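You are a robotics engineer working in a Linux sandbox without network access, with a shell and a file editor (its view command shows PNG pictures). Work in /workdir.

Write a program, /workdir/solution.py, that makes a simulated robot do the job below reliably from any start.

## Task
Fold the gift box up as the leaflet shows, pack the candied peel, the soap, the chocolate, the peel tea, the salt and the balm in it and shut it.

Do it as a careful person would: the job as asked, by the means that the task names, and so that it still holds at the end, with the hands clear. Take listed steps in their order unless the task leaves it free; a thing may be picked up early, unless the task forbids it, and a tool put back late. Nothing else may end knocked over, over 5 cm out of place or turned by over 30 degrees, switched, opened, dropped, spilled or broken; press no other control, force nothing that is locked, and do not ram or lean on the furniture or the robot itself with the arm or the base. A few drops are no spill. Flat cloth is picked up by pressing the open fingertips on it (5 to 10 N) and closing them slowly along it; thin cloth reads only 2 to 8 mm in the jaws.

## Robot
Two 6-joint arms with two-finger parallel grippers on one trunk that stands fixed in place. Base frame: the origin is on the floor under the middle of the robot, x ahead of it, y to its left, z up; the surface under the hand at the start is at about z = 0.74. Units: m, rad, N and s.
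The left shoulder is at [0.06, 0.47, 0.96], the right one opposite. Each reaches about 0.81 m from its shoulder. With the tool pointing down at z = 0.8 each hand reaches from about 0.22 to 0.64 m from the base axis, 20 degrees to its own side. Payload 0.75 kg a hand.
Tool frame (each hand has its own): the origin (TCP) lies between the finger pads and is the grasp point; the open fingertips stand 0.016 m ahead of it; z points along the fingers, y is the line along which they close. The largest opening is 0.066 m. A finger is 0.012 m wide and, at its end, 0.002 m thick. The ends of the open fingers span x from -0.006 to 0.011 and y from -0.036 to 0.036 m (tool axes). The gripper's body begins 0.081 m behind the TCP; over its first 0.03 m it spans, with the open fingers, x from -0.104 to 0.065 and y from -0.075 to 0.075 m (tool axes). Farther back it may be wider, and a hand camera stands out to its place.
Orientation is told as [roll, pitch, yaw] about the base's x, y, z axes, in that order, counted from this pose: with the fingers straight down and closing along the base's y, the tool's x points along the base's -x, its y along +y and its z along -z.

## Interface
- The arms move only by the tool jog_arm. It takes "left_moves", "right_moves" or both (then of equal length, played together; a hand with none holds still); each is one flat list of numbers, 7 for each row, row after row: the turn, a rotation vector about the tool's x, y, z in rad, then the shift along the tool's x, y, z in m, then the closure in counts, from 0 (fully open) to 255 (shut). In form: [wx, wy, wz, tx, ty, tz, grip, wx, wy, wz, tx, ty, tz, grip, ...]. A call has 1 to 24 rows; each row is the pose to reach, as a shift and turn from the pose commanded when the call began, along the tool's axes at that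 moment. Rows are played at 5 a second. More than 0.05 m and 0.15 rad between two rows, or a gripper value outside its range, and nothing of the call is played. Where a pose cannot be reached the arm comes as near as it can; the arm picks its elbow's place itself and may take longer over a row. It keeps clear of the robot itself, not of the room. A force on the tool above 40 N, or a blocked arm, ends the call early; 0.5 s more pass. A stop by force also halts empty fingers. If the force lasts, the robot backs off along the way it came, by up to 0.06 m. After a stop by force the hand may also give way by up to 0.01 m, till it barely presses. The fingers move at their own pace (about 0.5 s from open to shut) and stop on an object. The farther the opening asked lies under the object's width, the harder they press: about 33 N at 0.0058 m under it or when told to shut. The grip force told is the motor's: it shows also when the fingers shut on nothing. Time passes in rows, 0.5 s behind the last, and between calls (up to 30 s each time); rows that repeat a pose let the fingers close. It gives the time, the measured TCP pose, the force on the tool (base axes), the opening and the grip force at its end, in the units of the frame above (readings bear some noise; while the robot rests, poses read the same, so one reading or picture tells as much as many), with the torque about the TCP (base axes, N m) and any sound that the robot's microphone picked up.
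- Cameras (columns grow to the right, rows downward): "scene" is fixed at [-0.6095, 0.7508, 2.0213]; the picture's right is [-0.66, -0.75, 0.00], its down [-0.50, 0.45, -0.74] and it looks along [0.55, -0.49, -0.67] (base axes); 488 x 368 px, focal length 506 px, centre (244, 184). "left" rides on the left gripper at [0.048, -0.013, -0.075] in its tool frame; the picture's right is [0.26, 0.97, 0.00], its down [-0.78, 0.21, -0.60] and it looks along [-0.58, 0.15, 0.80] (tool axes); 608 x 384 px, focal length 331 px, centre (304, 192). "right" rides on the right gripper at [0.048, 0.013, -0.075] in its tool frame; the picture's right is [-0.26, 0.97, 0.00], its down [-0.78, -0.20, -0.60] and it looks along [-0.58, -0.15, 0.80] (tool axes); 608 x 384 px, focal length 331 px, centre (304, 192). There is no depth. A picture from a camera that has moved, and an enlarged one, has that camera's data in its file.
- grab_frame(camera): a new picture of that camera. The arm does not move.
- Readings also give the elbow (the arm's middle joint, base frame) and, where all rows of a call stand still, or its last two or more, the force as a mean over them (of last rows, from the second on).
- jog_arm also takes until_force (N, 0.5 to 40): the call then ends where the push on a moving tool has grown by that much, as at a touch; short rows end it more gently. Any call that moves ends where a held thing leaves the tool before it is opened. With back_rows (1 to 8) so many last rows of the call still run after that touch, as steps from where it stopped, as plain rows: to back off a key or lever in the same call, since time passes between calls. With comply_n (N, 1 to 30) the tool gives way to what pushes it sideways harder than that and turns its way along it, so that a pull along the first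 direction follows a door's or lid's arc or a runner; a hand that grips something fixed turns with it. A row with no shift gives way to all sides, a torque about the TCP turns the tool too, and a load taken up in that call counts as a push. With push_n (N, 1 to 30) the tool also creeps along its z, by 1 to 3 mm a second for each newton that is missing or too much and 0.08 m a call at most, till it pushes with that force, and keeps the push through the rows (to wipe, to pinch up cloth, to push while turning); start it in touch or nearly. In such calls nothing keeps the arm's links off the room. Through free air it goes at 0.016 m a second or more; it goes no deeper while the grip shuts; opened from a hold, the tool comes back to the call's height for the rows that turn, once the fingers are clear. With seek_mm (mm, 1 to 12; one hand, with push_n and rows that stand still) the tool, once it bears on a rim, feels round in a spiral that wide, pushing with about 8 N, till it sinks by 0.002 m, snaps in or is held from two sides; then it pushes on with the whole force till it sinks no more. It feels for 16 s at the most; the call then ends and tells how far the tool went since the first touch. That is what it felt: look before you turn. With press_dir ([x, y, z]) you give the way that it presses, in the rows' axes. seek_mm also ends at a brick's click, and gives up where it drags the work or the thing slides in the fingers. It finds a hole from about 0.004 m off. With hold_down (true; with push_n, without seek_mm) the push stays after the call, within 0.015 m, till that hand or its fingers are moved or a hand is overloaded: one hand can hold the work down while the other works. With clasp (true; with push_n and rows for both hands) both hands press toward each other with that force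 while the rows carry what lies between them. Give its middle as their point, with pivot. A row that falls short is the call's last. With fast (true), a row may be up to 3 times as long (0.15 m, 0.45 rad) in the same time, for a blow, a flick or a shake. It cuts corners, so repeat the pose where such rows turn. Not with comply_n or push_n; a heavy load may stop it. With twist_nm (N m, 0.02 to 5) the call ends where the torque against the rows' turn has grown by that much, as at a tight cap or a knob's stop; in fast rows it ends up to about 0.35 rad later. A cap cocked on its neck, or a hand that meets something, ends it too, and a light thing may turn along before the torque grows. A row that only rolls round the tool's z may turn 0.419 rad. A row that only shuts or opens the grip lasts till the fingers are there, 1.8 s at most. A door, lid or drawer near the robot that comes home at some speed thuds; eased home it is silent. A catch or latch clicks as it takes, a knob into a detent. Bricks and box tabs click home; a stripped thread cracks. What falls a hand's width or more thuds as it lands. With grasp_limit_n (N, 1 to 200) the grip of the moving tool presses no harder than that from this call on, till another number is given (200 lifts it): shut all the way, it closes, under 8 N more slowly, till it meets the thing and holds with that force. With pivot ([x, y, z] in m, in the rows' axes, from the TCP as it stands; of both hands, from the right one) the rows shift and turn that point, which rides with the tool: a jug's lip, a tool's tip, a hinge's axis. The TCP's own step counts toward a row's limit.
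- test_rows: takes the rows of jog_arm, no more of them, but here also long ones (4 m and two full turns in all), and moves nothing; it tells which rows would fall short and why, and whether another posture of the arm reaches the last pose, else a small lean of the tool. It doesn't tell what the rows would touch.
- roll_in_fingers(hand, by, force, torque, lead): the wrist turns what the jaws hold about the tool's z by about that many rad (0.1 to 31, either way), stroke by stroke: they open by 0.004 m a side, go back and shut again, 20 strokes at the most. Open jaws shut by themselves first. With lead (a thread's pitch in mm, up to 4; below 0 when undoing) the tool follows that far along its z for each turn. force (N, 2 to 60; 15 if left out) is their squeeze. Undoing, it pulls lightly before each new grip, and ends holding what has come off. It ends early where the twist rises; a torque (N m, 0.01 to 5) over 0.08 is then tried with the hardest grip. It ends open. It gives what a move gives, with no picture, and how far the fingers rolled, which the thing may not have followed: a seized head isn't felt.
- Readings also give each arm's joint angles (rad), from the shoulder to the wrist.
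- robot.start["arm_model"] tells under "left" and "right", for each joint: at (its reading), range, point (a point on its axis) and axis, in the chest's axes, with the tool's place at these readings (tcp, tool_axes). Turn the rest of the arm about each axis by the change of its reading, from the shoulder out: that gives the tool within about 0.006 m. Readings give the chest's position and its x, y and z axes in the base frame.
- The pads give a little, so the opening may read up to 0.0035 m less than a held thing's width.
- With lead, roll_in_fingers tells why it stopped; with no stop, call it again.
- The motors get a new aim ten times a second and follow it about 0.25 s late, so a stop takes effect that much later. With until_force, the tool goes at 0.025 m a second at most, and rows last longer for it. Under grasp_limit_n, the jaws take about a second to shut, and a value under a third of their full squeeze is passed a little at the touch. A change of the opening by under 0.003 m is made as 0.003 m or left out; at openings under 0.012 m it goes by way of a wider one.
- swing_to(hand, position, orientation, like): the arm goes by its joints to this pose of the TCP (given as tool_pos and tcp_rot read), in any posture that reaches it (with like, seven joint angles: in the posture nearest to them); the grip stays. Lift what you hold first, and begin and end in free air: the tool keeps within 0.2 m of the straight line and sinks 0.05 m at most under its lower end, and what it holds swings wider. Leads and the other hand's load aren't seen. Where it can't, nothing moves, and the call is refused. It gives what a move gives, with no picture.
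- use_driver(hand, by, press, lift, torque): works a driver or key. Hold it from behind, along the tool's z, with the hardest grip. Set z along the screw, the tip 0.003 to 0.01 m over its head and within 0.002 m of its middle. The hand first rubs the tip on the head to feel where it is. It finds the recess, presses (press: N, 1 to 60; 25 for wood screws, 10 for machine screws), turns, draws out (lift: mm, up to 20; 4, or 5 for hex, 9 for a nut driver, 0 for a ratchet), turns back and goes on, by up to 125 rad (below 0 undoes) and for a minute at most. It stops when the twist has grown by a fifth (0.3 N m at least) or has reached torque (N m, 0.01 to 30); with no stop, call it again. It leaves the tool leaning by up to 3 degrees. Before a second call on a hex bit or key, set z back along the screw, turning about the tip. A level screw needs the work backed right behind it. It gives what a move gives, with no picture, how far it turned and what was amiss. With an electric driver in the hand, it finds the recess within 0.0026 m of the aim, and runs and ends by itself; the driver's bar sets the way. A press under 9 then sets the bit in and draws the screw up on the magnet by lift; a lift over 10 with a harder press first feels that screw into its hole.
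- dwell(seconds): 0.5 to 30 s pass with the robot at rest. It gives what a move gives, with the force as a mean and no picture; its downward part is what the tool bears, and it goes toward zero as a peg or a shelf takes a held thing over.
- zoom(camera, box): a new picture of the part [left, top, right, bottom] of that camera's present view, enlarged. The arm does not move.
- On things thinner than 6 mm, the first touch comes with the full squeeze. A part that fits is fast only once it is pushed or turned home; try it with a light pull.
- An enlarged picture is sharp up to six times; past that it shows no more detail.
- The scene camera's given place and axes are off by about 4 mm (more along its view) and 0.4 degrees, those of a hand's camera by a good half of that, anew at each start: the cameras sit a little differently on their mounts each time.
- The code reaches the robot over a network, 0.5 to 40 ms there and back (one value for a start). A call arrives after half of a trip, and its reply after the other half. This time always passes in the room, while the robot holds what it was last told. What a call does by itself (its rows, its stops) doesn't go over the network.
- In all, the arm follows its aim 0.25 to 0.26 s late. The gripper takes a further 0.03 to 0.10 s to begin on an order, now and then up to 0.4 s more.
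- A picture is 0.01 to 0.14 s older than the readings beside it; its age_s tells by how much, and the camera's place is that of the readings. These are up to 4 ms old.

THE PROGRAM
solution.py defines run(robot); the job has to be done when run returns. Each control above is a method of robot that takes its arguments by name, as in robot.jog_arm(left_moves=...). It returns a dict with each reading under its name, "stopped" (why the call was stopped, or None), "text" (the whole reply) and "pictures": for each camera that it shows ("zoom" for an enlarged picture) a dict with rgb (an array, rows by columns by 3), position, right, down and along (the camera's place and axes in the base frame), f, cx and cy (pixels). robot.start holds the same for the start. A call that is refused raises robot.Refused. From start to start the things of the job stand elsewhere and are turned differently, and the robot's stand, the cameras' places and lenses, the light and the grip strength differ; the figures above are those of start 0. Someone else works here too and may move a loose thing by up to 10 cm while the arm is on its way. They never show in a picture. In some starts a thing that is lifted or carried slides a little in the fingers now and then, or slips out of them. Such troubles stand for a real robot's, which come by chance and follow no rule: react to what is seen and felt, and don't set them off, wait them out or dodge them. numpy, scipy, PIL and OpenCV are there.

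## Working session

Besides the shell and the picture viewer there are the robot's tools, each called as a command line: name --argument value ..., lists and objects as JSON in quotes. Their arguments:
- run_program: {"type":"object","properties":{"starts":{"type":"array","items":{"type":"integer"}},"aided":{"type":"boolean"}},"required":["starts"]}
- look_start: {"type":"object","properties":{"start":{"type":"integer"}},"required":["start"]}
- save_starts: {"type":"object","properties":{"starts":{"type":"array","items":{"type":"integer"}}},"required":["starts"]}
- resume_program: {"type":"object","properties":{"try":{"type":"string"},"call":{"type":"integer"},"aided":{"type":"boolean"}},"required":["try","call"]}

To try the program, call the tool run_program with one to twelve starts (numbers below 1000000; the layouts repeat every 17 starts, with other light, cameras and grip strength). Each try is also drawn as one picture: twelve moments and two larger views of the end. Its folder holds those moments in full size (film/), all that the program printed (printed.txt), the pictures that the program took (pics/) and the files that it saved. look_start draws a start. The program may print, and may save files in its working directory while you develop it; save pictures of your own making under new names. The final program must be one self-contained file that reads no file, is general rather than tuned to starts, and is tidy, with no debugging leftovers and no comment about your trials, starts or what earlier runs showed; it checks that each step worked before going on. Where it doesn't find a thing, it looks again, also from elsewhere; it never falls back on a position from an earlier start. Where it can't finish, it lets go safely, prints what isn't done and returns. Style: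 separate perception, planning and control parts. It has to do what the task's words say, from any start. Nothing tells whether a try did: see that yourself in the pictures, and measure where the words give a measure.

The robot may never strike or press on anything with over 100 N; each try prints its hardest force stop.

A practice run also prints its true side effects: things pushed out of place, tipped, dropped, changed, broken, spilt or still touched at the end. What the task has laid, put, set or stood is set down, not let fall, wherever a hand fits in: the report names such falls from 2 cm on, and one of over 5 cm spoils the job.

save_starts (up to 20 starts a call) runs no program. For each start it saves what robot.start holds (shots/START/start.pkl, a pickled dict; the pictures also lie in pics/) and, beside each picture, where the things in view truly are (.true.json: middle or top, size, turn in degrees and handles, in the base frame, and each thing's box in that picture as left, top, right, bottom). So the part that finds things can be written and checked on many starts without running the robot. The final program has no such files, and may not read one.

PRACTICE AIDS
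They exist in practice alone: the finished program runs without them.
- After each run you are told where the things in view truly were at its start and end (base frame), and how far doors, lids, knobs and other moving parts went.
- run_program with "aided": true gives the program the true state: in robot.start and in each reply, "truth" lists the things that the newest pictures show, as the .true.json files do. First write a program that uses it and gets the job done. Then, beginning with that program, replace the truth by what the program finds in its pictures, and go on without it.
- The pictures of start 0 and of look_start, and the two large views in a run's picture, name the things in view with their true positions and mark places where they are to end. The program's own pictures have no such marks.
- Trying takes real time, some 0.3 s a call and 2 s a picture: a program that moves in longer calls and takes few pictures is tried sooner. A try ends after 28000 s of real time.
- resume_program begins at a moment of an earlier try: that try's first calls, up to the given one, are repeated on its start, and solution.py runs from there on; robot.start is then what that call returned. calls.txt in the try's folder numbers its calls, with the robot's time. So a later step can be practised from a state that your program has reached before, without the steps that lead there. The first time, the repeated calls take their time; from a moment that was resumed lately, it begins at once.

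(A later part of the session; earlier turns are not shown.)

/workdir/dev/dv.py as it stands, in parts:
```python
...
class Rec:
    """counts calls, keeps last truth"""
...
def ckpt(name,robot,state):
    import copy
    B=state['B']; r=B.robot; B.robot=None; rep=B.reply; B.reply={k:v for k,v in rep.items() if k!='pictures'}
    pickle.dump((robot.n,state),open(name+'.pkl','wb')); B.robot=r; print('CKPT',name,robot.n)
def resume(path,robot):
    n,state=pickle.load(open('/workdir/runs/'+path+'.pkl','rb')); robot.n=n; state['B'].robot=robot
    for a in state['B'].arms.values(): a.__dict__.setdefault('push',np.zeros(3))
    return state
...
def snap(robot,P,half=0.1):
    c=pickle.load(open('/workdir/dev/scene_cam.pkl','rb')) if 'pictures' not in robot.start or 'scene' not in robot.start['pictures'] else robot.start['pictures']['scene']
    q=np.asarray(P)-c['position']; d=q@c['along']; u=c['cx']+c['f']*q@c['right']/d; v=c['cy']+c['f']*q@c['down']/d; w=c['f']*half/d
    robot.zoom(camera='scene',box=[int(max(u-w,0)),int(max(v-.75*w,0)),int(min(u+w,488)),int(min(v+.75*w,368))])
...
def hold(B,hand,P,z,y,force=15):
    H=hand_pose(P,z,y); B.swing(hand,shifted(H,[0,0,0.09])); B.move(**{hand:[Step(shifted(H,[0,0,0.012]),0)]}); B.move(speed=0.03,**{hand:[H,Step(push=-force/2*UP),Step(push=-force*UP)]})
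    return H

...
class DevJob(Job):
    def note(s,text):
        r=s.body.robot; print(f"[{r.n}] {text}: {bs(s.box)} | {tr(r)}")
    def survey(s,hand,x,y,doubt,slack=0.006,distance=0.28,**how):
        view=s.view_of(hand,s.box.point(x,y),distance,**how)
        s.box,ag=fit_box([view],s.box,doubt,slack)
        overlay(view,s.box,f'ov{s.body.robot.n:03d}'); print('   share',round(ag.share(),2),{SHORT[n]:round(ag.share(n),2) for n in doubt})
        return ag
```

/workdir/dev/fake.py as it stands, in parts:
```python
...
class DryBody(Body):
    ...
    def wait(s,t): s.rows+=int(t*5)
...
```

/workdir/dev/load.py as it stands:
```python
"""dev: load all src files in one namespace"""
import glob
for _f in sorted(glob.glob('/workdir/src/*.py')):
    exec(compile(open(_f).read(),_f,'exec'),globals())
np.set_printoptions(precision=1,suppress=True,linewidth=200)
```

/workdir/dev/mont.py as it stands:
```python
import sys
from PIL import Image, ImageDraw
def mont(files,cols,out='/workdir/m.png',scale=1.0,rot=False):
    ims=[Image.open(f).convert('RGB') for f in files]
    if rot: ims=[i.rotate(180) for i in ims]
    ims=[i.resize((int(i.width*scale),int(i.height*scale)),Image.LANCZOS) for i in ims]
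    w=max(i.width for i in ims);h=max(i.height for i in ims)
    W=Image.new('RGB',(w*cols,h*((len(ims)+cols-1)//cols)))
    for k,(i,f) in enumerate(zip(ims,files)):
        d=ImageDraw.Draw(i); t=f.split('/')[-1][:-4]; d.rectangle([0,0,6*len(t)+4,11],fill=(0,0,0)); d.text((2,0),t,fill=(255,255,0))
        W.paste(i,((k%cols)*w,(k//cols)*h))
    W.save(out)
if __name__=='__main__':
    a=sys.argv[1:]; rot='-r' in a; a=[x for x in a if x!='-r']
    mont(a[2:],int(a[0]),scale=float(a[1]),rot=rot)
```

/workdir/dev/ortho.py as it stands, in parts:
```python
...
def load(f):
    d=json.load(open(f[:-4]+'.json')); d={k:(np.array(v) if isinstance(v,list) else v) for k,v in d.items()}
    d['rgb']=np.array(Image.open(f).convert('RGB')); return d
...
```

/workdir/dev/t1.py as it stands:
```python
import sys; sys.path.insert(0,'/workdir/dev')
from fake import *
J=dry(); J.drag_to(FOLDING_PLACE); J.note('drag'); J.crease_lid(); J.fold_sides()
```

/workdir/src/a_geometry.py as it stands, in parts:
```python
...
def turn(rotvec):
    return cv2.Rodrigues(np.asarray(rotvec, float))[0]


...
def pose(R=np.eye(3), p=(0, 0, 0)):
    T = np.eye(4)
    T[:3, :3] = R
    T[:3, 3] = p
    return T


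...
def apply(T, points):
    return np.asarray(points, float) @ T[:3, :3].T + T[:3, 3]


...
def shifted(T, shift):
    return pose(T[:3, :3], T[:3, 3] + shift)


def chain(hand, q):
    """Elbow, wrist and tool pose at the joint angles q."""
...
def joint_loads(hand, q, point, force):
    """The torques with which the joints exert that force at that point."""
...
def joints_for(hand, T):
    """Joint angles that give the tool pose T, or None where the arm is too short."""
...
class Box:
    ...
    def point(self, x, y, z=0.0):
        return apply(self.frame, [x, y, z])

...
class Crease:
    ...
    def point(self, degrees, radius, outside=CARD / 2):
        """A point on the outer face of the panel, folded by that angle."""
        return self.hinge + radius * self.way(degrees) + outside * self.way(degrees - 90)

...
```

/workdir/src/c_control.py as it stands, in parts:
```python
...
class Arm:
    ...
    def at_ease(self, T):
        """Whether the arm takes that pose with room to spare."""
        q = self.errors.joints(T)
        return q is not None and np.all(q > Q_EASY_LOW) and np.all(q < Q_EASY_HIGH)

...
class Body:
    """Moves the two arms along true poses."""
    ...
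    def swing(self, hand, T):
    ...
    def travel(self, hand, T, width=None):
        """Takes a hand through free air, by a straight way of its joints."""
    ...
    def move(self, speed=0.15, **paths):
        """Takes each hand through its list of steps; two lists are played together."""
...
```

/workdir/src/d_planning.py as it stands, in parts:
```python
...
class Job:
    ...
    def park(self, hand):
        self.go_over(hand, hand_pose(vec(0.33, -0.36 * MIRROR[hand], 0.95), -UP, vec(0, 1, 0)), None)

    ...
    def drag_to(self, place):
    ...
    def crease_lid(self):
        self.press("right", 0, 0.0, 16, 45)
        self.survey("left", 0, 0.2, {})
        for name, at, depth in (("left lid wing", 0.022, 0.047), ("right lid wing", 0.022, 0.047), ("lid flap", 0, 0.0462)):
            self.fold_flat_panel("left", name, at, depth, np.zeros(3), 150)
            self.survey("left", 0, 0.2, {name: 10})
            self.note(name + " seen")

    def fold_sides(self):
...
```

```bash
cd /workdir && cat > solution.py <<'EOF'
import sys; sys.path.insert(0,'/workdir/dev')
from dv import *
def run(robot):
    robot=Rec(robot); S=resume('008_start11/cal',robot); B=S['B']; J=DevJob(B,S['box'])
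    def ck(n): ckpt(n,robot,dict(B=B,box=J.box))
    J.park('left'); J.park('right')
    J.drag_to(FOLDING_PLACE); J.note('drag'); J.park('right'); J.survey('left',0,0.05,{},0.02); J.note('seen'); ck('drag')
    J.crease_lid(); snap(robot,J.box.point(0,0.15),0.2); ck('lid')
    J.fold_sides(); snap(robot,J.box.point(0,0.05),0.25); ck('sides')
EOF
```

```text
(no output)
```

resume_program --try "008_start11" --call 36 --aided true

```text
start 11: the program crashed; ended at 259 s after 115 calls; force stops 0; side effects: gift box is still touched; picture: runs/018_start11/film.png
truly, at the start (base frame, m): gift box middle [0.399, 0.06, 0.741], turned 14.0 degrees; candied peel middle [0.353, -0.23, 0.749], turned -71.0 degrees; gift box inside top [0.398, 0.061, 0.743], turned 14.0 degrees; soap middle [0.479, -0.242, 0.749], turned -123.0 degrees; chocolate middle [0.572, -0.156, 0.748], turned -77.0 degrees; peel tea middle [0.299, -0.372, 0.749], turned -97.0 degrees; salt middle [0.419, -0.365, 0.749], turned -114.0 degrees; balm middle [0.607, -0.331, 0.748], turned -76.0 degrees; gift box left side middle [0.278, 0.029, 0.741], turned to 0.0 degrees (shut 90.0, open 0.0); gift box left front ear middle [0.305, -0.075, 0.741], turned to -0.0 degrees (shut 90.0, open 0.0); gift box left back ear middle [0.252, 0.133, 0.741], turned to 0.0 degrees (shut 90.0, open 0.0); gift box front wall middle [0.426, -0.046, 0.741], turned to -0.0 degrees (shut 90.0, open 0.0); gift box wall top middle [0.433, -0.076, 0.741], turned to -0.0 degrees (shut 90.0, open 0.0); gift box back wall middle [0.372, 0.166, 0.741], turned to -0.0 degrees (shut 90.0, open 0.0); gift box inner wall middle [0.441, -0.106, 0.741], turned to -0.0 degrees (shut 90.0, open 0.0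); gift box left lid wing middle [0.236, 0.242, 0.741], turned to 0.0 degrees (shut 90.0, open 0.0)
truly, at the end (base frame, m): gift box middle [0.374, 0.069, 0.741], turned -12.0 degrees; candied peel middle [0.353, -0.23, 0.749], turned -71.0 degrees; gift box inside top [0.374, 0.071, 0.743], turned -12.0 degrees; soap middle [0.479, -0.242, 0.749], turned -123.0 degrees; chocolate middle [0.572, -0.156, 0.748], turned -77.0 degrees; salt middle [0.419, -0.365, 0.749], turned -114.0 degrees; balm middle [0.607, -0.331, 0.748], turned -76.0 degrees; gift box front wall middle [0.351, -0.038, 0.742], turned to 0.0 degrees (shut 90.0, open 0.0); gift box right side middle [0.495, 0.043, 0.743], turned to 2.7 degrees (shut 90.0, open 0.0); gift box wall top middle [0.345, -0.068, 0.742], turned to -0.0 degrees (shut 90.0, open 0.0); gift box right back ear middle [0.517, 0.149, 0.743], turned to 0.1 degrees (shut 90.0, open 0.0); gift box inner wall middle [0.338, -0.097, 0.742], turned to -0.0 degrees (shut 90.0, open 0.0); gift box left front ear middle [0.247, -0.014, 0.767], turned to 0.0 degrees (shut 90.0, open 0.0); gift box right front ear middle [0.473, -0.062, 0.743], turned to 0.1 degrees (shut 90.0, open 0.0); gift box left side middle [0.27, 0.092, 0.767], turned to 69.1 degrees (shut 90.0, open 0.0); gift box back wall middle [0.397, 0.176, 0.741], turned to 0.0 degrees (shut 90.0, open 0.0)
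truly, parts that move: gift box left side turns from 90 (shut) to 0 (open) degrees: 0 at the start, 0 to 121.4 on the way, 69.1 at the end; gift box left front ear turns from 90 (shut) to 0 (open) degrees: -0 at the start, -0 to -0 on the way, 0 at the end; gift box left back ear turns from 90 (shut) to 0 (open) degrees: 0 at the start, 0 to 0 on the way, 0 at the end; gift box front wall turns from 90 (shut) to 0 (open) degrees: -0 at the start, -0 to 0.1 on the way, 0 at the end; gift box wall top turns from 90 (shut) to 0 (open) degrees: -0 at the start, -0 to -0 on the way, -0 at the end; gift box back wall turns from 90 (shut) to 0 (open) degrees: -0 at the start, -0 to -0 on the way, 0 at the end; gift box inner wall turns from 90 (shut) to 0 (open) degrees: -0 at the start, -0 to -0 on the way, -0 at the end; gift box left lid wing turns from 90 (shut) to 0 (open) degrees: 0 at the start, 0 to 41.5 on the way, 20.5 at the end
d wing seen: (418.9,70.8,3.5) RW=90 LW=90 | box [0.425, 0.068, 0.741] y-5 t0 
[103] lid flap lifted: (418.9,70.8,3.5) RW=90 LW=90 | box [0.425, 0.068, 0.741] y-5 t0 LW=20 FLAP=11
[109] lid flap pushed: (418.9,70.8,3.5) RW=90 LW=90 FLAP=90 | box [0.426, 0.068, 0.741] y-5 t0 LW=20 FLAP=85
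   share 0.22 {'FLAP': np.float64(0.35)}
[113] lid flap seen: (425.6,72.3,-2.3) RW=90 LW=90 FLAP=92 | box [0.426, 0.068, 0.741] y-5 t0 
CKPT lid 114
   share 0.84 {}
[129] left side lifted: (426.8,65.0,-5.4) RW=90 LW=90 FLAP=92 | box [0.426, 0.067, 0.741] y-6 t0 LS=14
[134] left side pushed: (426.8,65.0,-5.4) LS=82 RW=90 LW=90 FLAP=92 | box [0.434, 0.064, 0.741] y-9 t0 LS=70
   share 0.76 {'LS': np.float64(0.62)}
[138] left side seen: (434.4,62.2,-8.8) LS=71 RW=90 LW=90 FLAP=92 | box [0.434, 0.064, 0.741] y-9 t0 LS=70
   share 0.7 {}
[151] right side lifted: (378.7,65.8,-14.5) LS=71 RW=90 LW=90 FLAP=92 | box [0.374, 0.069, 0.741] y-12 t0 RS=3 LS=69
Traceback (most recent call last):
  File "solution.py", line 9, in run
    J.fold_sides(); snap(robot,J.box.point(0,0.05),0.25); ck('sides')
    ~~~~~~~~~~~~^^
  File "/workdir/src/d_planning.py", line 176, in fold_sides
    self.fold_flat_panel("left", name, 0.055, 0.0547, self.box.way(0, -0.12), 136)
    ~~~~~~~~~~~~~~~~~~~~^^^^^^^^^^^^^^^^^^^^^^^^^^^^^^^^^^^^^^^^^^^^^^^^^^^^^^^^^^
  File "/workdir/src/d_planning.py", line 150, in fold_flat_panel
    self.push_over(hand, crease, depth, sway, 14, end)
    ~~~~~~~~~~~~~~^^^^^^^^^^^^^^^^^^^^^^^^^^^^^^^^^^^^
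  File "/workdir/src/d_planning.py", line 128, in push_over
    body.move(speed=0.08, **{hand: [at(contact(start) + 0.012 * crease.out + 0.012 * UP),
    ~~~~~~~~~^^^^^^^^^^^^^^^^^^^^^^^^^^^^^^^^^^^^^^^^^^^^^^^^^^^^^^^^^^^^^^^^^^^^^^^^^^^^
  File "/workdir/src/c_control.py", line 170, in move
    plan[hand] += [(self.arms[hand].joints(step.tool), step) for step in steps]
                    ~~~~~~~~~~~~~~~~~~~~~~^^^^^^^^^^^
  File "/workdir/src/c_control.py", line 85, in joints
    raise Failed(f"the {self.hand} hand cannot reach {np.round(T[:3, 3], 3)}")
load.Failed: the left hand cannot reach [0.5 0.1 0.8]
```

```bash
cd /workdir; cat runs/018_start11/printed.txt | head -30; python3 dev/mont.py 3 0.75 runs/018_start11/ov*.png runs/018_start11/pics/*zoom.png
```

```text
[47] drag: (420.0,80.0,0.0)  | box [0.413, 0.077, 0.742] y9 t0 
   share 0.99 {}
[51] seen: (413.6,75.0,9.1)  | box [0.413, 0.077, 0.742] y9 t0 
CKPT drag 51
   share 0.99 {}
[65] left lid wing lifted: (413.9,75.6,9.1)  | box [0.414, 0.076, 0.741] y8 t0 LW=19
[72] left lid wing pushed: (413.9,75.6,9.1) LW=90 | box [0.426, 0.068, 0.741] y-6 t0 LW=20
   share 0.07 {'LW': np.float64(0.0)}
[76] left lid wing seen: (417.2,71.8,7.0) LW=90 | box [0.426, 0.068, 0.741] y-6 t0 
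[84] right lid wing lifted: (417.2,71.8,7.0) LW=90 | box [0.425, 0.068, 0.741] y-5 t0 
[91] right lid wing pushed: (417.2,71.8,7.0) RW=90 LW=90 | box [0.425, 0.068, 0.741] y-5 t0 LW=20
   share 0.13 {'RW': np.float64(0.0)}
[95] right lid wing seen: (418.9,70.8,3.5) RW=90 LW=90 | box [0.425, 0.068, 0.741] y-5 t0 
[103] lid flap lifted: (418.9,70.8,3.5) RW=90 LW=90 | box [0.425, 0.068, 0.741] y-5 t0 LW=20 FLAP=11
[109] lid flap pushed: (418.9,70.8,3.5) RW=90 LW=90 FLAP=90 | box [0.426, 0.068, 0.741] y-5 t0 LW=20 FLAP=85
   share 0.22 {'FLAP': np.float64(0.35)}
[113] lid flap seen: (425.6,72.3,-2.3) RW=90 LW=90 FLAP=92 | box [0.426, 0.068, 0.741] y-5 t0 
CKPT lid 114
   share 0.84 {}
[129] left side lifted: (426.8,65.0,-5.4) RW=90 LW=90 FLAP=92 | box [0.426, 0.067, 0.741] y-6 t0 LS=14
[134] left side pushed: (426.8,65.0,-5.4) LS=82 RW=90 LW=90 FLAP=92 | box [0.434, 0.064, 0.741] y-9 t0 LS=70
   share 0.76 {'LS': np.float64(0.62)}
[138] left side seen: (434.4,62.2,-8.8) LS=71 RW=90 LW=90 FLAP=92 | box [0.434, 0.064, 0.741] y-9 t0 LS=70
   share 0.7 {}
[151] right side lifted: (378.7,65.8,-14.5) LS=71 RW=90 LW=90 FLAP=92 | box [0.374, 0.069, 0.741] y-12 t0 RS=3 LS=69
Traceback (most recent call last):
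```

View /workdir/m.png

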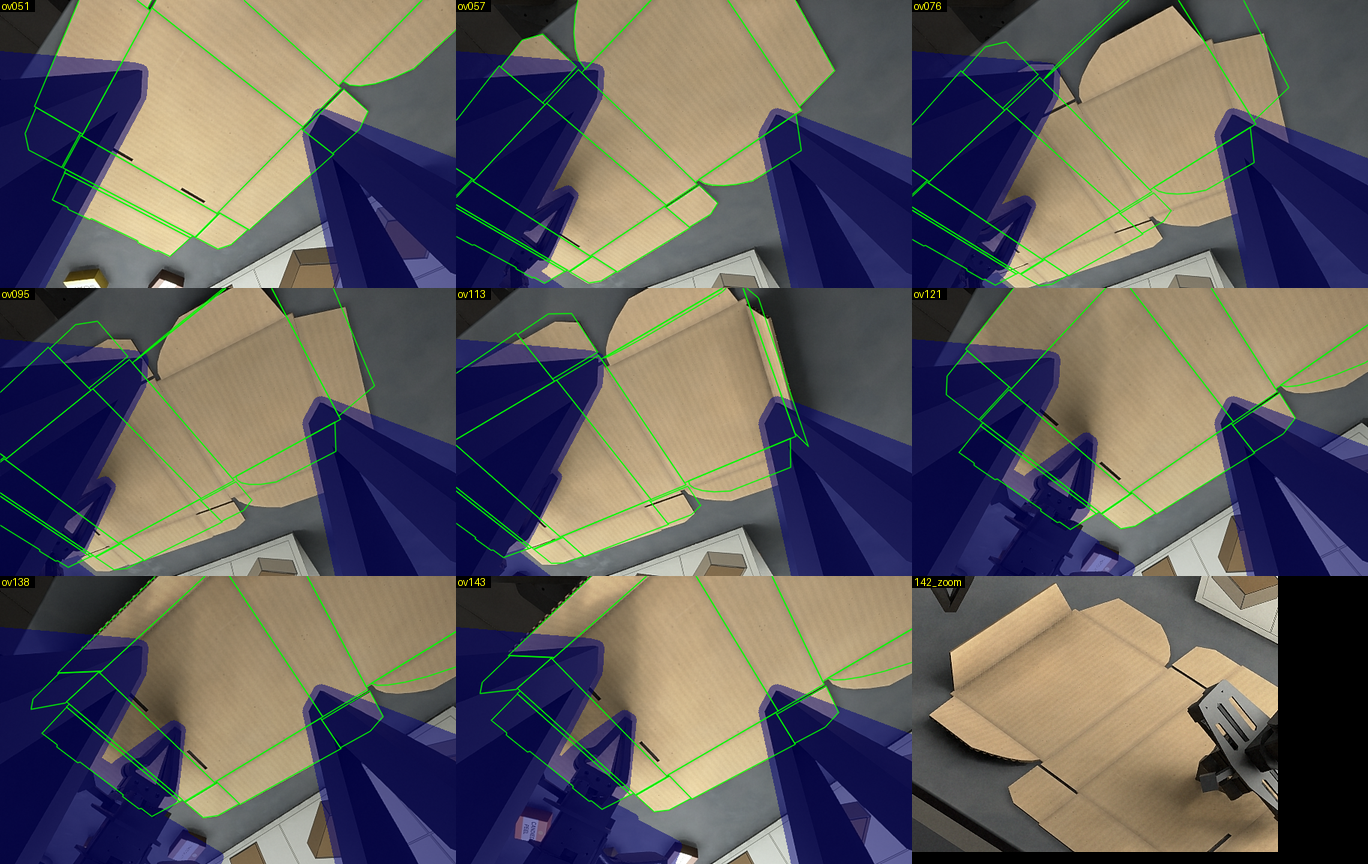

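```bash
cd /workdir
cat > solution.py <<'EOF'
import sys; sys.path.insert(0,'/workdir/dev')
from dv import *
def run(robot):
    B=Body(robot); rng=np.random.default_rng(1); log=[]
    J=Job(B,Box([0.42,0.05,0]))
    for hand in HANDS:
        J.park(OTHER[hand]); arm=B.arms[hand]; k=0
        while k<14:
            p=rng.uniform([0.3,-0.12,0.84],[0.54,0.36,0.9])*[1,-MIRROR[hand],1]
            R=turn(np.append(rng.normal(0,0.3,2),0))@turn([0,0,rng.uniform(-1.5,1.5)])@DOWN_POSE
            T=pose(R,p)
            if R[2,2]>-0.8 or not arm.at_ease(T): continue
            def rec(tag): log.append((hand,tag,arm.aim.copy(),arm.heading.copy(),joints_for(hand,arm.ordered),arm.q.copy(),arm.force.copy()))
            B.travel(hand,T); rec(0); k+=1
            for d,sp in (([0,0,-0.03],0.15),(rng.normal(0,0.008,3),0.03)):
                T2=shifted(arm.goal,np.array(d,float))
                if arm.at_ease(T2): B.move(speed=sp,**{hand:[T2]}); rec(1 if sp>0.1 else 2)
            if k%5==0: B.wait(1.0); rec(3)
    pickle.dump(log,open('log.pkl','wb'))
EOF
```

```text
(no output)
```

run_program --starts '[11,3,20]'

```text
start 11: the program ran to its end; ended at 138 s after 91 calls; force stops 0; side effects: none; picture: runs/019_start11/film.png
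truly, at the start (base frame, m): gift box middle [0.399, 0.06, 0.741], turned 14.0 degrees; candied peel middle [0.353, -0.23, 0.749], turned -71.0 degrees; gift box inside top [0.398, 0.061, 0.743], turned 14.0 degrees; soap middle [0.479, -0.242, 0.749], turned -123.0 degrees; chocolate middle [0.572, -0.156, 0.748], turned -77.0 degrees; peel tea middle [0.299, -0.372, 0.749], turned -97.0 degrees; salt middle [0.419, -0.365, 0.749], turned -114.0 degrees; balm middle [0.607, -0.331, 0.748], turned -76.0 degrees; gift box left side middle [0.278, 0.029, 0.741], turned to 0.0 degrees (shut 90.0, open 0.0); gift box left front ear middle [0.305, -0.075, 0.741], turned to -0.0 degrees (shut 90.0, open 0.0); gift box left back ear middle [0.252, 0.133, 0.741], turned to 0.0 degrees (shut 90.0, open 0.0); gift box front wall middle [0.426, -0.046, 0.741], turned to -0.0 degrees (shut 90.0, open 0.0); gift box wall top middle [0.433, -0.076, 0.741], turned to -0.0 degrees (shut 90.0, open 0.0); gift box back wall middle [0.372, 0.166, 0.741], turned to -0.0 degrees (shut 90.0, open 0.0); gift box inner wall middle [0.441, -0.106, 0.741], turned to -0.0 degrees (shut 90.0, open 0.0); gift box left lid wing middle [0.236, 0.242, 0.741], turned to 0.0 degrees (shut 90.0, open 0.0)
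truly, at the end (base frame, m): gift box middle [0.399, 0.06, 0.741], turned 14.0 degrees; candied peel middle [0.353, -0.23, 0.749], turned -71.0 degrees; gift box inside top [0.398, 0.061, 0.743], turned 14.0 degrees; chocolate middle [0.572, -0.156, 0.748], turned -77.0 degrees; salt middle [0.419, -0.365, 0.749], turned -114.0 degrees; balm middle [0.607, -0.331, 0.748], turned -76.0 degrees; gift box front wall middle [0.426, -0.046, 0.741], turned to -0.0 degrees (shut 90.0, open 0.0); gift box wall top middle [0.433, -0.076, 0.741], turned to -0.0 degrees (shut 90.0, open 0.0); gift box inner wall middle [0.441, -0.106, 0.741], turned to -0.0 degrees (shut 90.0, open 0.0); gift box right front ear middle [0.545, -0.014, 0.741], turned to -0.0 degrees (shut 90.0, open 0.0); gift box right side middle [0.519, 0.09, 0.741], turned to 0.0 degrees (shut 90.0, open 0.0); gift box left front ear middle [0.305, -0.075, 0.741], turned to -0.0 degrees (shut 90.0, open 0.0); gift box left side middle [0.278, 0.029, 0.741], turned to 0.0 degrees (shut 90.0, open 0.0); gift box back wall middle [0.372, 0.166, 0.741], turned to -0.0 degrees (shut 90.0, open 0.0); gift box lid flap middle [0.322, 0.363, 0.741], turned to 0.0 degrees (shut 90.0, open 0.0); gift box right back ear middle [0.492, 0.194, 0.741], turned to 0.0 degrees (shut 90.0, open 0.0)
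truly, parts that move: gift box left side turns from 90 (shut) to 0 (open) degrees: 0 at the start, 0 to 0 on the way, 0 at the end; gift box left front ear turns from 90 (shut) to 0 (open) degrees: -0 at the start, -0 to -0 on the way, -0 at the end; gift box left back ear turns from 90 (shut) to 0 (open) degrees: 0 at the start, 0 to 0 on the way, 0 at the end; gift box front wall turns from 90 (shut) to 0 (open) degrees: -0 at the start, -0 to -0 on the way, -0 at the end; gift box wall top turns from 90 (shut) to 0 (open) degrees: -0 at the start, -0 to -0 on the way, -0 at the end; gift box back wall turns from 90 (shut) to 0 (open) degrees: -0 at the start, -0 to -0 on the way, -0 at the end; gift box inner wall turns from 90 (shut) to 0 (open) degrees: -0 at the start, -0 to -0 on the way, -0 at the end; gift box left lid wing turns from 90 (shut) to 0 (open) degrees: 0 at the start, 0 to 0 on the way, 0 at the end

start 3: the program ran to its end; ended at 139 s after 91 calls; force stops 0; side effects: none; picture: runs/019_start3/film.png
truly, at the start (base frame, m): gift box middle [0.419, 0.076, 0.741], turned -19.0 degrees; candied peel middle [0.336, -0.234, 0.749], turned -115.0 degrees; gift box inside top [0.42, 0.078, 0.743], turned -19.0 degrees; soap middle [0.477, -0.219, 0.749], turned -124.0 degrees; chocolate middle [0.555, -0.181, 0.748], turned -68.0 degrees; peel tea middle [0.368, -0.338, 0.749], turned -103.0 degrees; salt middle [0.475, -0.369, 0.749], turned -107.0 degrees; balm middle [0.556, -0.395, 0.748], turned -84.0 degrees; gift box front wall middle [0.384, -0.027, 0.741], turned to -0.0 degrees (shut 90.0, open 0.0); gift box wall top middle [0.374, -0.056, 0.741], turned to -0.0 degrees (shut 90.0, open 0.0); gift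 box inner wall middle [0.364, -0.085, 0.741], turned to -0.0 degrees (shut 90.0, open 0.0); gift box left front ear middle [0.267, 0.015, 0.741], turned to -0.0 degrees (shut 90.0, open 0.0); gift box left side middle [0.302, 0.117, 0.741], turned to 0.0 degrees (shut 90.0, open 0.0); gift box right front ear middle [0.501, -0.066, 0.741], turned to -0.0 degrees (shut 90.0, open 0.0); gift box right side middle [0.537, 0.036, 0.741], turned to 0.0 degrees (shut 90.0, open 0.0); gift box back wall middle [0.455, 0.18, 0.741], turned to -0.0 degrees (shut 90.0, open 0.0)
truly, at the end (base frame, m): gift box middle [0.419, 0.076, 0.741], turned -19.0 degrees; gift box inside top [0.42, 0.078, 0.743], turned -19.0 degrees; soap middle [0.477, -0.219, 0.749], turned -124.0 degrees; chocolate middle [0.555, -0.181, 0.748], turned -68.0 degrees; salt middle [0.475, -0.369, 0.749], turned -107.0 degrees; balm middle [0.556, -0.395, 0.748], turned -84.0 degrees; gift box front wall middle [0.384, -0.027, 0.741], turned to -0.0 degrees (shut 90.0, open 0.0); gift box wall top middle [0.374, -0.056, 0.741], turned to -0.0 degrees (shut 90.0, open 0.0); gift box right front ear middle [0.501, -0.066, 0.741], turned to -0.0 degrees (shut 90.0, open 0.0); gift box inner wall middle [0.364, -0.085, 0.741], turned to -0.0 degrees (shut 90.0, open 0.0); gift box right side middle [0.537, 0.036, 0.741], turned to 0.0 degrees (shut 90.0, open 0.0); gift box left front ear middle [0.267, 0.015, 0.741], turned to -0.0 degrees (shut 90.0, open 0.0); gift box left side middle [0.302, 0.117, 0.741], turned to 0.0 degrees (shut 90.0, open 0.0); gift box back wall middle [0.455, 0.18, 0.741], turned to -0.0 degrees (shut 90.0, open 0.0); gift box right back ear middle [0.572, 0.137, 0.741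], turned to 0.0 degrees (shut 90.0, open 0.0); gift box left lid wing middle [0.383, 0.318, 0.741], turned to 0.0 degrees (shut 90.0, open 0.0)
truly, parts that move: gift box front wall turns from 90 (shut) to 0 (open) degrees: -0 at the start, -0 to -0 on the way, -0 at the end; gift box wall top turns from 90 (shut) to 0 (open) degrees: -0 at the start, -0 to -0 on the way, -0 at the end; gift box inner wall turns from 90 (shut) to 0 (open) degrees: -0 at the start, -0 to -0 on the way, -0 at the end; gift box left front ear turns from 90 (shut) to 0 (open) degrees: -0 at the start, -0 to -0 on the way, -0 at the end; gift box left side turns from 90 (shut) to 0 (open) degrees: 0 at the start, 0 to 0 on the way, 0 at the end; gift box right front ear turns from 90 (shut) to 0 (open) degrees: -0 at the start, -0 to -0 on the way, -0 at the end; gift box right side turns from 90 (shut) to 0 (open) degrees: 0 at the start, 0 to 0 on the way, 0 at the end; gift box back wall turns from 90 (shut) to 0 (open) degrees: -0 at the start, -0 to -0 on the way, -0 at the end

start 20: the program ran to its end; ended at 138 s after 91 calls; force stops 0; side effects: none; picture: runs/019_start20/film.png
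truly, at the start (base frame, m): gift box middle [0.419, 0.076, 0.741], turned -19.0 degrees; candied peel middle [0.336, -0.234, 0.749], turned -115.0 degrees; gift box inside top [0.42, 0.078, 0.743], turned -19.0 degrees; soap middle [0.477, -0.219, 0.749], turned -124.0 degrees; chocolate middle [0.555, -0.181, 0.748], turned -68.0 degrees; salt middle [0.475, -0.369, 0.749], turned -107.0 degrees; balm middle [0.556, -0.395, 0.748], turned -84.0 degrees; gift box left front ear middle [0.267, 0.015, 0.741], turned to -0.0 degrees (shut 90.0, open 0.0); gift box front wall middle [0.384, -0.027, 0.741], turned to -0.0 degrees (shut 90.0, open 0.0); gift box wall top middle [0.374, -0.056, 0.741], turned to -0.0 degrees (shut 90.0, open 0.0); gift box inner wall middle [0.364, -0.085, 0.741], turned to -0.0 degrees (shut 90.0, open 0.0); gift box left side middle [0.302, 0.117, 0.741], turned to 0.0 degrees (shut 90.0, open 0.0); gift box right front ear middle [0.501, -0.066, 0.741], turned to -0.0 degrees (shut 90.0, open 0.0); gift box left back ear middle [0.337, 0.219, 0.741], turned to 0.0 degrees (shut 90.0, open 0.0); gift box back wall middle [0.455, 0.18, 0.741], turned to -0.0 degrees (shut 90.0, open 0.0); gift box right side middle [0.537, 0.036, 0.741], turned to 0.0 degrees (shut 90.0, open 0.0)
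truly, at the end (base frame, m): gift box middle [0.419, 0.076, 0.741], turned -19.0 degrees; candied peel middle [0.336, -0.234, 0.749], turned -115.0 degrees; gift box inside top [0.42, 0.078, 0.743], turned -19.0 degrees; chocolate middle [0.555, -0.181, 0.748], turned -68.0 degrees; gift box front wall middle [0.384, -0.027, 0.741], turned to -0.0 degrees (shut 90.0, open 0.0); gift box wall top middle [0.374, -0.056, 0.741], turned to -0.0 degrees (shut 90.0, open 0.0); gift box right front ear middle [0.501, -0.066, 0.741], turned to -0.0 degrees (shut 90.0, open 0.0); gift box inner wall middle [0.364, -0.085, 0.741], turned to -0.0 degrees (shut 90.0, open 0.0); gift box right side middle [0.537, 0.036, 0.741], turned to 0.0 degrees (shut 90.0, open 0.0); gift box left front ear middle [0.267, 0.015, 0.741], turned to -0.0 degrees (shut 90.0, open 0.0); gift box left side middle [0.302, 0.117, 0.741], turned to 0.0 degrees (shut 90.0, open 0.0); gift box back wall middle [0.455, 0.18, 0.741], turned to -0.0 degrees (shut 90.0, open 0.0); gift box right back ear middle [0.572, 0.137, 0.741], turned to 0.0 degrees (shut 90.0, open 0.0); gift box left lid wing middle [0.383, 0.318, 0.741], turned to 0.0 degrees (shut 90.0, open 0.0); gift box left back ear middle [0.337, 0.219, 0.741], turned to 0.0 degrees (shut 90.0, open 0.0); gift box lid middle [0.489, 0.278, 0.741], turned to 0.0 degrees (shut 90.0, open 0.0)
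truly, parts that move: gift box left front ear turns from 90 (shut) to 0 (open) degrees: -0 at the start, -0 to -0 on the way, -0 at the end; gift box front wall turns from 90 (shut) to 0 (open) degrees: -0 at the start, -0 to -0 on the way, -0 at the end; gift box wall top turns from 90 (shut) to 0 (open) degrees: -0 at the start, -0 to -0 on the way, -0 at the end; gift box inner wall turns from 90 (shut) to 0 (open) degrees: -0 at the start, -0 to -0 on the way, -0 at the end; gift box left side turns from 90 (shut) to 0 (open) degrees: 0 at the start, 0 to 0 on the way, 0 at the end; gift box right front ear turns from 90 (shut) to 0 (open) degrees: -0 at the start, -0 to -0 on the way, -0 at the end; gift box left back ear turns from 90 (shut) to 0 (open) degrees: 0 at the start, 0 to 0 on the way, 0 at the end; gift box back wall turns from 90 (shut) to 0 (open) degrees: -0 at the start, -0 to -0 on the way, -0 at the end
```

```bash
cd /workdir; cat > dev/an_sag.py <<'EOF'
import sys; sys.path.insert(0,'/workdir/dev')
from dv import *
np.set_printoptions(precision=1,suppress=True,linewidth=200)
for st in (11,3,20):
    log=pickle.load(open(f'runs/019_start{st}/log.pkl','rb'))
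    for hand in HANDS:
        L=[l for l in log if l[0]==hand and l[1]!=3]
        aim=np.array([l[2] for l in L]); h=np.array([l[3] for l in L]); qo=np.array([l[4] for l in L]); q=np.array([l[5] for l in L]); tag=np.array([l[1] for l in L])
        e=(q-qo)*1000
        def grav(q):
            el,wr,T=chain(hand,q)
            g=joint_loads(hand,q,apply(T,[0,0,-0.11]),-UP*1.0)
            f=joint_loads(hand,q,(el+wr)/2,-UP*1.0); f[3:]=0
            u=joint_loads(hand,q,(el+SHOULDER[hand])/2,-UP*1.0); u[2:]=0
            return g+f*0.9+u*0.8
        G=np.array([grav(x) for x in aim])
        print(st,hand,'now rms',((q-aim)*1000).std(0),'mean',((q-aim)*1000).mean(0))
        for j in range(6):
            out=''
            for name,A in (('1,h',np.c_[np.ones(len(e)),h[:,j]]),('g,h',np.c_[G[:,j],h[:,j]]),('1,g,h,|g|h',np.c_[np.ones(len(e)),G[:,j],h[:,j],abs(G[:,j])*h[:,j]])):
                c=np.linalg.lstsq(A,e[:,j],rcond=None)[0]; r=e[:,j]-A@c
                out+=f"  {name}: {c} rms {r.std():.1f}"
            print('   j',j,out,[round(r[tag==t].std(),1) for t in range(3)])
EOF
python3 dev/an_sag.py
```

```text
11 left now rms [2.5 5.1 4.9 7.8 5.  8. ] mean [ -1.2 -15.1  -2.9  15.7  -2.   -9.8]
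   j 0   1,h: [-1.1 -3.7] rms 2.5  g,h: [ 0.  -3.7] rms 2.5  1,g,h,|g|h: [-1.1  0.  -3.7  0. ] rms 2.5 [np.float64(2.3), np.float64(2.1), np.float64(2.0)]
   j 1   1,h: [  2.6 -12.9] rms 4.9  g,h: [  3.8 -13. ] rms 4.7  1,g,h,|g|h: [-10.9  17.6  -3.5 -12.4] rms 4.0 [np.float64(4.5), np.float64(4.0), np.float64(3.2)]
   j 2   1,h: [  5.4 -10. ] rms 4.9  g,h: [14.4 -9.9] rms 5.0  1,g,h,|g|h: [ 12.4 -18.8 -20.1  27.3] rms 4.8 [np.float64(4.2), np.float64(5.3), np.float64(4.6)]
   j 3   1,h: [15.9  0. ] rms 6.2  g,h: [-666.5   -5.6] rms 9.3  1,g,h,|g|h: [  15.  -145.6    3.3 -287.2] rms 5.5 [np.float64(4.5), np.float64(4.7), np.float64(6.9)]
   j 4   1,h: [-1.3 -2.5] rms 4.8  g,h: [72.5 -1.9] rms 4.8  1,g,h,|g|h: [  -1.2   89.5   -1.2 -127.5] rms 4.5 [np.float64(3.6), np.float64(4.9), np.float64(4.9)]
   j 5   1,h: [-9.7 -5.1] rms 7.9  g,h: [-0.  -3.5] rms 8.1  1,g,h,|g|h: [-9.7  0.  -5.1 -0. ] rms 7.9 [np.float64(8.0), np.float64(8.2), np.float64(7.3)]
11 right now rms [2.4 4.8 6.5 6.  4.7 4.6] mean [ -0.9  -9.  -10.2 -12.6   4.1   3.6]
   j 0   1,h: [-1.  -4.4] rms 2.4  g,h: [ 0.  -4.2] rms 2.4  1,g,h,|g|h: [-1.   0.  -4.4  0. ] rms 2.4 [np.float64(2.7), np.float64(2.2), np.float64(2.1)]
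   j 1   1,h: [  8.7 -12.1] rms 4.7  g,h: [ 10.9 -12.5] rms 3.9  1,g,h,|g|h: [-13.6  27.4  -5.1  -9.5] rms 3.3 [np.float64(3.2), np.float64(3.7), np.float64(3.0)]
   j 2   1,h: [-2.9 -6.7] rms 5.5  g,h: [-7.8 -6.7] rms 5.4  1,g,h,|g|h: [ 13.9 -43.4 -15.9  22.8] rms 5.3 [np.float64(5.8), np.float64(5.1), np.float64(4.8)]
   j 3   1,h: [-12.5  -3.4] rms 5.8  g,h: [-265.9   -4.8] rms 6.3  1,g,h,|g|h: [ -13.  -172.5    1.  -583.5] rms 5.5 [np.float64(6.3), np.float64(5.7), np.float64(4.4)]
   j 4   1,h: [ 4.5 -2.8] rms 4.6  g,h: [39.3 -4.2] rms 4.7  1,g,h,|g|h: [ 4.7 59.3 -3.7 59.2] rms 4.4 [np.float64(4.1), np.float64(5.0), np.float64(3.9)]
   j 5   1,h: [ 3.8 -4.7] rms 4.4  g,h: [ 0.  -5.4] rms 4.5  1,g,h,|g|h: [ 3.8  0.  -4.7 -0. ] rms 4.4 [np.float64(4.4), np.float64(4.6), np.float64(4.2)]
3 left now rms [2.9 4.5 3.9 8.7 3.8 7.1] mean [ -0.6 -18.8  -1.3  12.8  -2.9  -8.5]
   j 0   1,h: [-0.6 -3.3] rms 2.8  g,h: [ 0.  -3.2] rms 2.8  1,g,h,|g|h: [-0.6  0.  -3.3  0. ] rms 2.8 [np.float64(2.7), np.float64(2.4), np.float64(2.6)]
   j 1   1,h: [ -1.2 -12.7] rms 4.3  g,h: [ -0.7 -12.8] rms 4.4  1,g,h,|g|h: [-17.2  20.9  -2.9 -12.8] rms 2.7 [np.float64(2.7), np.float64(3.0), np.float64(2.1)]
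   j 2   1,h: [ 6.6 -9.5] rms 3.8  g,h: [18.1 -9.4] rms 3.7  1,g,h,|g|h: [ 0.3 17.2 -9.5  0.4] rms 3.7 [np.float64(3.4), np.float64(3.9), np.float64(3.8)]
   j 3   1,h: [13.   0.5] rms 7.0  g,h: [-586.2   -4.4] rms 8.6  1,g,h,|g|h: [  11.7 -192.9    4.  -330.7] rms 6.0 [np.float64(4.8), np.float64(5.8), np.float64(7.1)]
   j 4   1,h: [-2.6 -3.3] rms 3.8  g,h: [59.1 -2.1] rms 3.9  1,g,h,|g|h: [ -2.5  51.6  -2.9 -40.8] rms 3.7 [np.float64(3.5), np.float64(4.0), np.float64(3.3)]
   j 5   1,h: [-8.1 -3.9] rms 6.8  g,h: [-0.  -2.5] rms 6.9  1,g,h,|g|h: [-8.1  0.  -3.9 -0. ] rms 6.8 [np.float64(5.8), np.float64(7.7), np.float64(6.5)]
3 right now rms [2.3 4.3 4.7 5.9 4.6 4.7] mean [ -0.9  -9.3  -9.6 -10.8   4.    4.3]
   j 0   1,h: [-1.2 -5.3] rms 1.9  g,h: [ 0.  -5.1] rms 1.9  1,g,h,|g|h: [-1.2  0.  -5.3  0. ] rms 1.9 [np.float64(1.6), np.float64(1.5), np.float64(2.3)]
   j 1   1,h: [  8.6 -13. ] rms 4.1  g,h: [ 10.8 -13.4] rms 3.1  1,g,h,|g|h: [-13.9  27.7  -5.7  -9.8] rms 2.3 [np.float64(1.9), np.float64(2.3), np.float64(2.0)]
   j 2   1,h: [-1.9 -8. ] rms 4.0  g,h: [-5.5 -8. ] rms 4.0  1,g,h,|g|h: [ 17.9 -51.7 -16.7  21.6] rms 3.7 [np.float64(3.9), np.float64(3.2), np.float64(3.4)]
   j 3   1,h: [-10.6  -2.9] rms 5.6  g,h: [-322.3   -5.1] rms 6.0  1,g,h,|g|h: [ -11.1 -281.6    0.4 -579.1] rms 5.3 [np.float64(6.4), np.float64(4.6), np.float64(4.5)]
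   j 4   1,h: [ 4.6 -2.2] rms 4.3  g,h: [61.7 -3.6] rms 4.2  1,g,h,|g|h: [ 4.8 82.1 -1.9  0.6] rms 3.9 [np.float64(3.5), np.float64(3.9), np.float64(4.0)]
   j 5   1,h: [ 4.4 -5.8] rms 4.7  g,h: [ 0.  -6.6] rms 4.8  1,g,h,|g|h: [ 4.4  0.  -5.8 -0. ] rms 4.7 [np.float64(4.5), np.float64(5.3), np.float64(3.8)]
20 left now rms [3.  5.2 5.1 7.6 5.5 7.1] mean [ -0.1 -14.8  -3.2  16.6  -1.3 -10.3]
   j 0   1,h: [-0.1 -3.5] rms 3.0  g,h: [ 0.  -3.5] rms 3.0  1,g,h,|g|h: [-0.1  0.  -3.5  0. ] rms 3.0 [np.float64(2.6), np.float64(2.9), np.float64(2.4)]
   j 1   1,h: [  2.8 -12.8] rms 5.1  g,h: [  4.3 -12.8] rms 4.7  1,g,h,|g|h: [-13.4  21.2  -4.4 -10.9] rms 3.8 [np.float64(4.1), np.float64(3.7), np.float64(3.3)]
   j 2   1,h: [ 4.4 -8.8] rms 4.9  g,h: [11.9 -8.7] rms 4.9  1,g,h,|g|h: [  9.2 -12.6 -17.7  24.2] rms 4.8 [np.float64(3.9), np.float64(5.3), np.float64(4.9)]
   j 3   1,h: [16.8  0.5] rms 5.5  g,h: [-707.6   -5.4] rms 9.1  1,g,h,|g|h: [  15.8 -163.2    4.5 -345.2] rms 4.4 [np.float64(3.7), np.float64(3.9), np.float64(5.1)]
   j 4   1,h: [-0.6 -2.5] rms 5.3  g,h: [-12.2  -2.2] rms 5.3  1,g,h,|g|h: [ -0.7   0.7  -1.6 -87.5] rms 5.2 [np.float64(4.2), np.float64(5.6), np.float64(5.5)]
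   j 5   1,h: [-9.8 -3. ] rms 6.5  g,h: [-0.  -1.3] rms 6.7  1,g,h,|g|h: [-9.8  0.  -3.  -0. ] rms 6.5 [np.float64(6.7), np.float64(5.7), np.float64(6.9)]
20 right now rms [3.1 5.5 8.3 6.4 6.  4.8] mean [ -0.1 -10.8  -8.5 -12.2   1.5   3.3]
   j 0   1,h: [-0.4 -5.7] rms 2.7  g,h: [ 0.  -5.6] rms 2.7  1,g,h,|g|h: [-0.4  0.  -5.7  0. ] rms 2.7 [np.float64(3.0), np.float64(2.7), np.float64(2.3)]
   j 1   1,h: [  6.7 -11.5] rms 5.5  g,h: [  8.8 -11.9] rms 4.7  1,g,h,|g|h: [-20.   32.4 -10.1  -2.8] rms 3.5 [np.float64(2.1), np.float64(3.7), np.float64(3.3)]
   j 2   1,h: [-1.  -7.3] rms 7.7  g,h: [-3.4 -7.2] rms 7.6  1,g,h,|g|h: [  42.4 -112.8  -25.    43.2] rms 6.7 [np.float64(4.9), np.float64(6.2), np.float64(7.5)]
   j 3   1,h: [-11.9  -2.1] rms 5.8  g,h: [-386.4   -4.7] rms 6.3  1,g,h,|g|h: [ -12.5 -427.     2.6 -844.9] rms 5.1 [np.float64(5.2), np.float64(4.7), np.float64(5.4)]
   j 4   1,h: [ 2.3 -1.6] rms 5.5  g,h: [110.7  -2.1] rms 4.9  1,g,h,|g|h: [  2.6 121.9  -0.2 -51.7] rms 4.8 [np.float64(4.5), np.float64(4.0), np.float64(5.0)]
   j 5   1,h: [ 3.3 -6. ] rms 4.8  g,h: [ 0.  -6.6] rms 4.8  1,g,h,|g|h: [ 3.3  0.  -6.  -0. ] rms 4.8 [np.float64(3.5), np.float64(5.0), np.float64(5.5)]
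```

```bash
cd /workdir && python3 - <<'EOF'
s=open('solution.py').read()
s=s.replace("    for hand in HANDS:\n        J.park","    for hand in HANDS: B.swing(hand,shifted(B.arms[hand].tool,0.01*UP))\n    for hand in HANDS:\n        J.park").replace("k<14","k<18").replace("if k%5==0","if k%2==0")
open('solution.py','w').write(s)
s=open('dev/an_sag.py').read()
s=s.replace("(11,3,20)","(11,20)").replace("019_","020_").replace("[round(r[tag==t].std(),1) for t in range(3)]","np.array([r[tag==t].std() for t in range(3)])")
s=s.replace("        for j in range(6):","        print('  after wait',np.std([(b[5]-a[5])*1000 for a,b in zip(log,log[1:]) if b[1]==3 and b[0]==hand],0))\n        for j in range(6):")
open('dev/an_sag.py','w').write(s)
EOF
```

```text
(no output)
```

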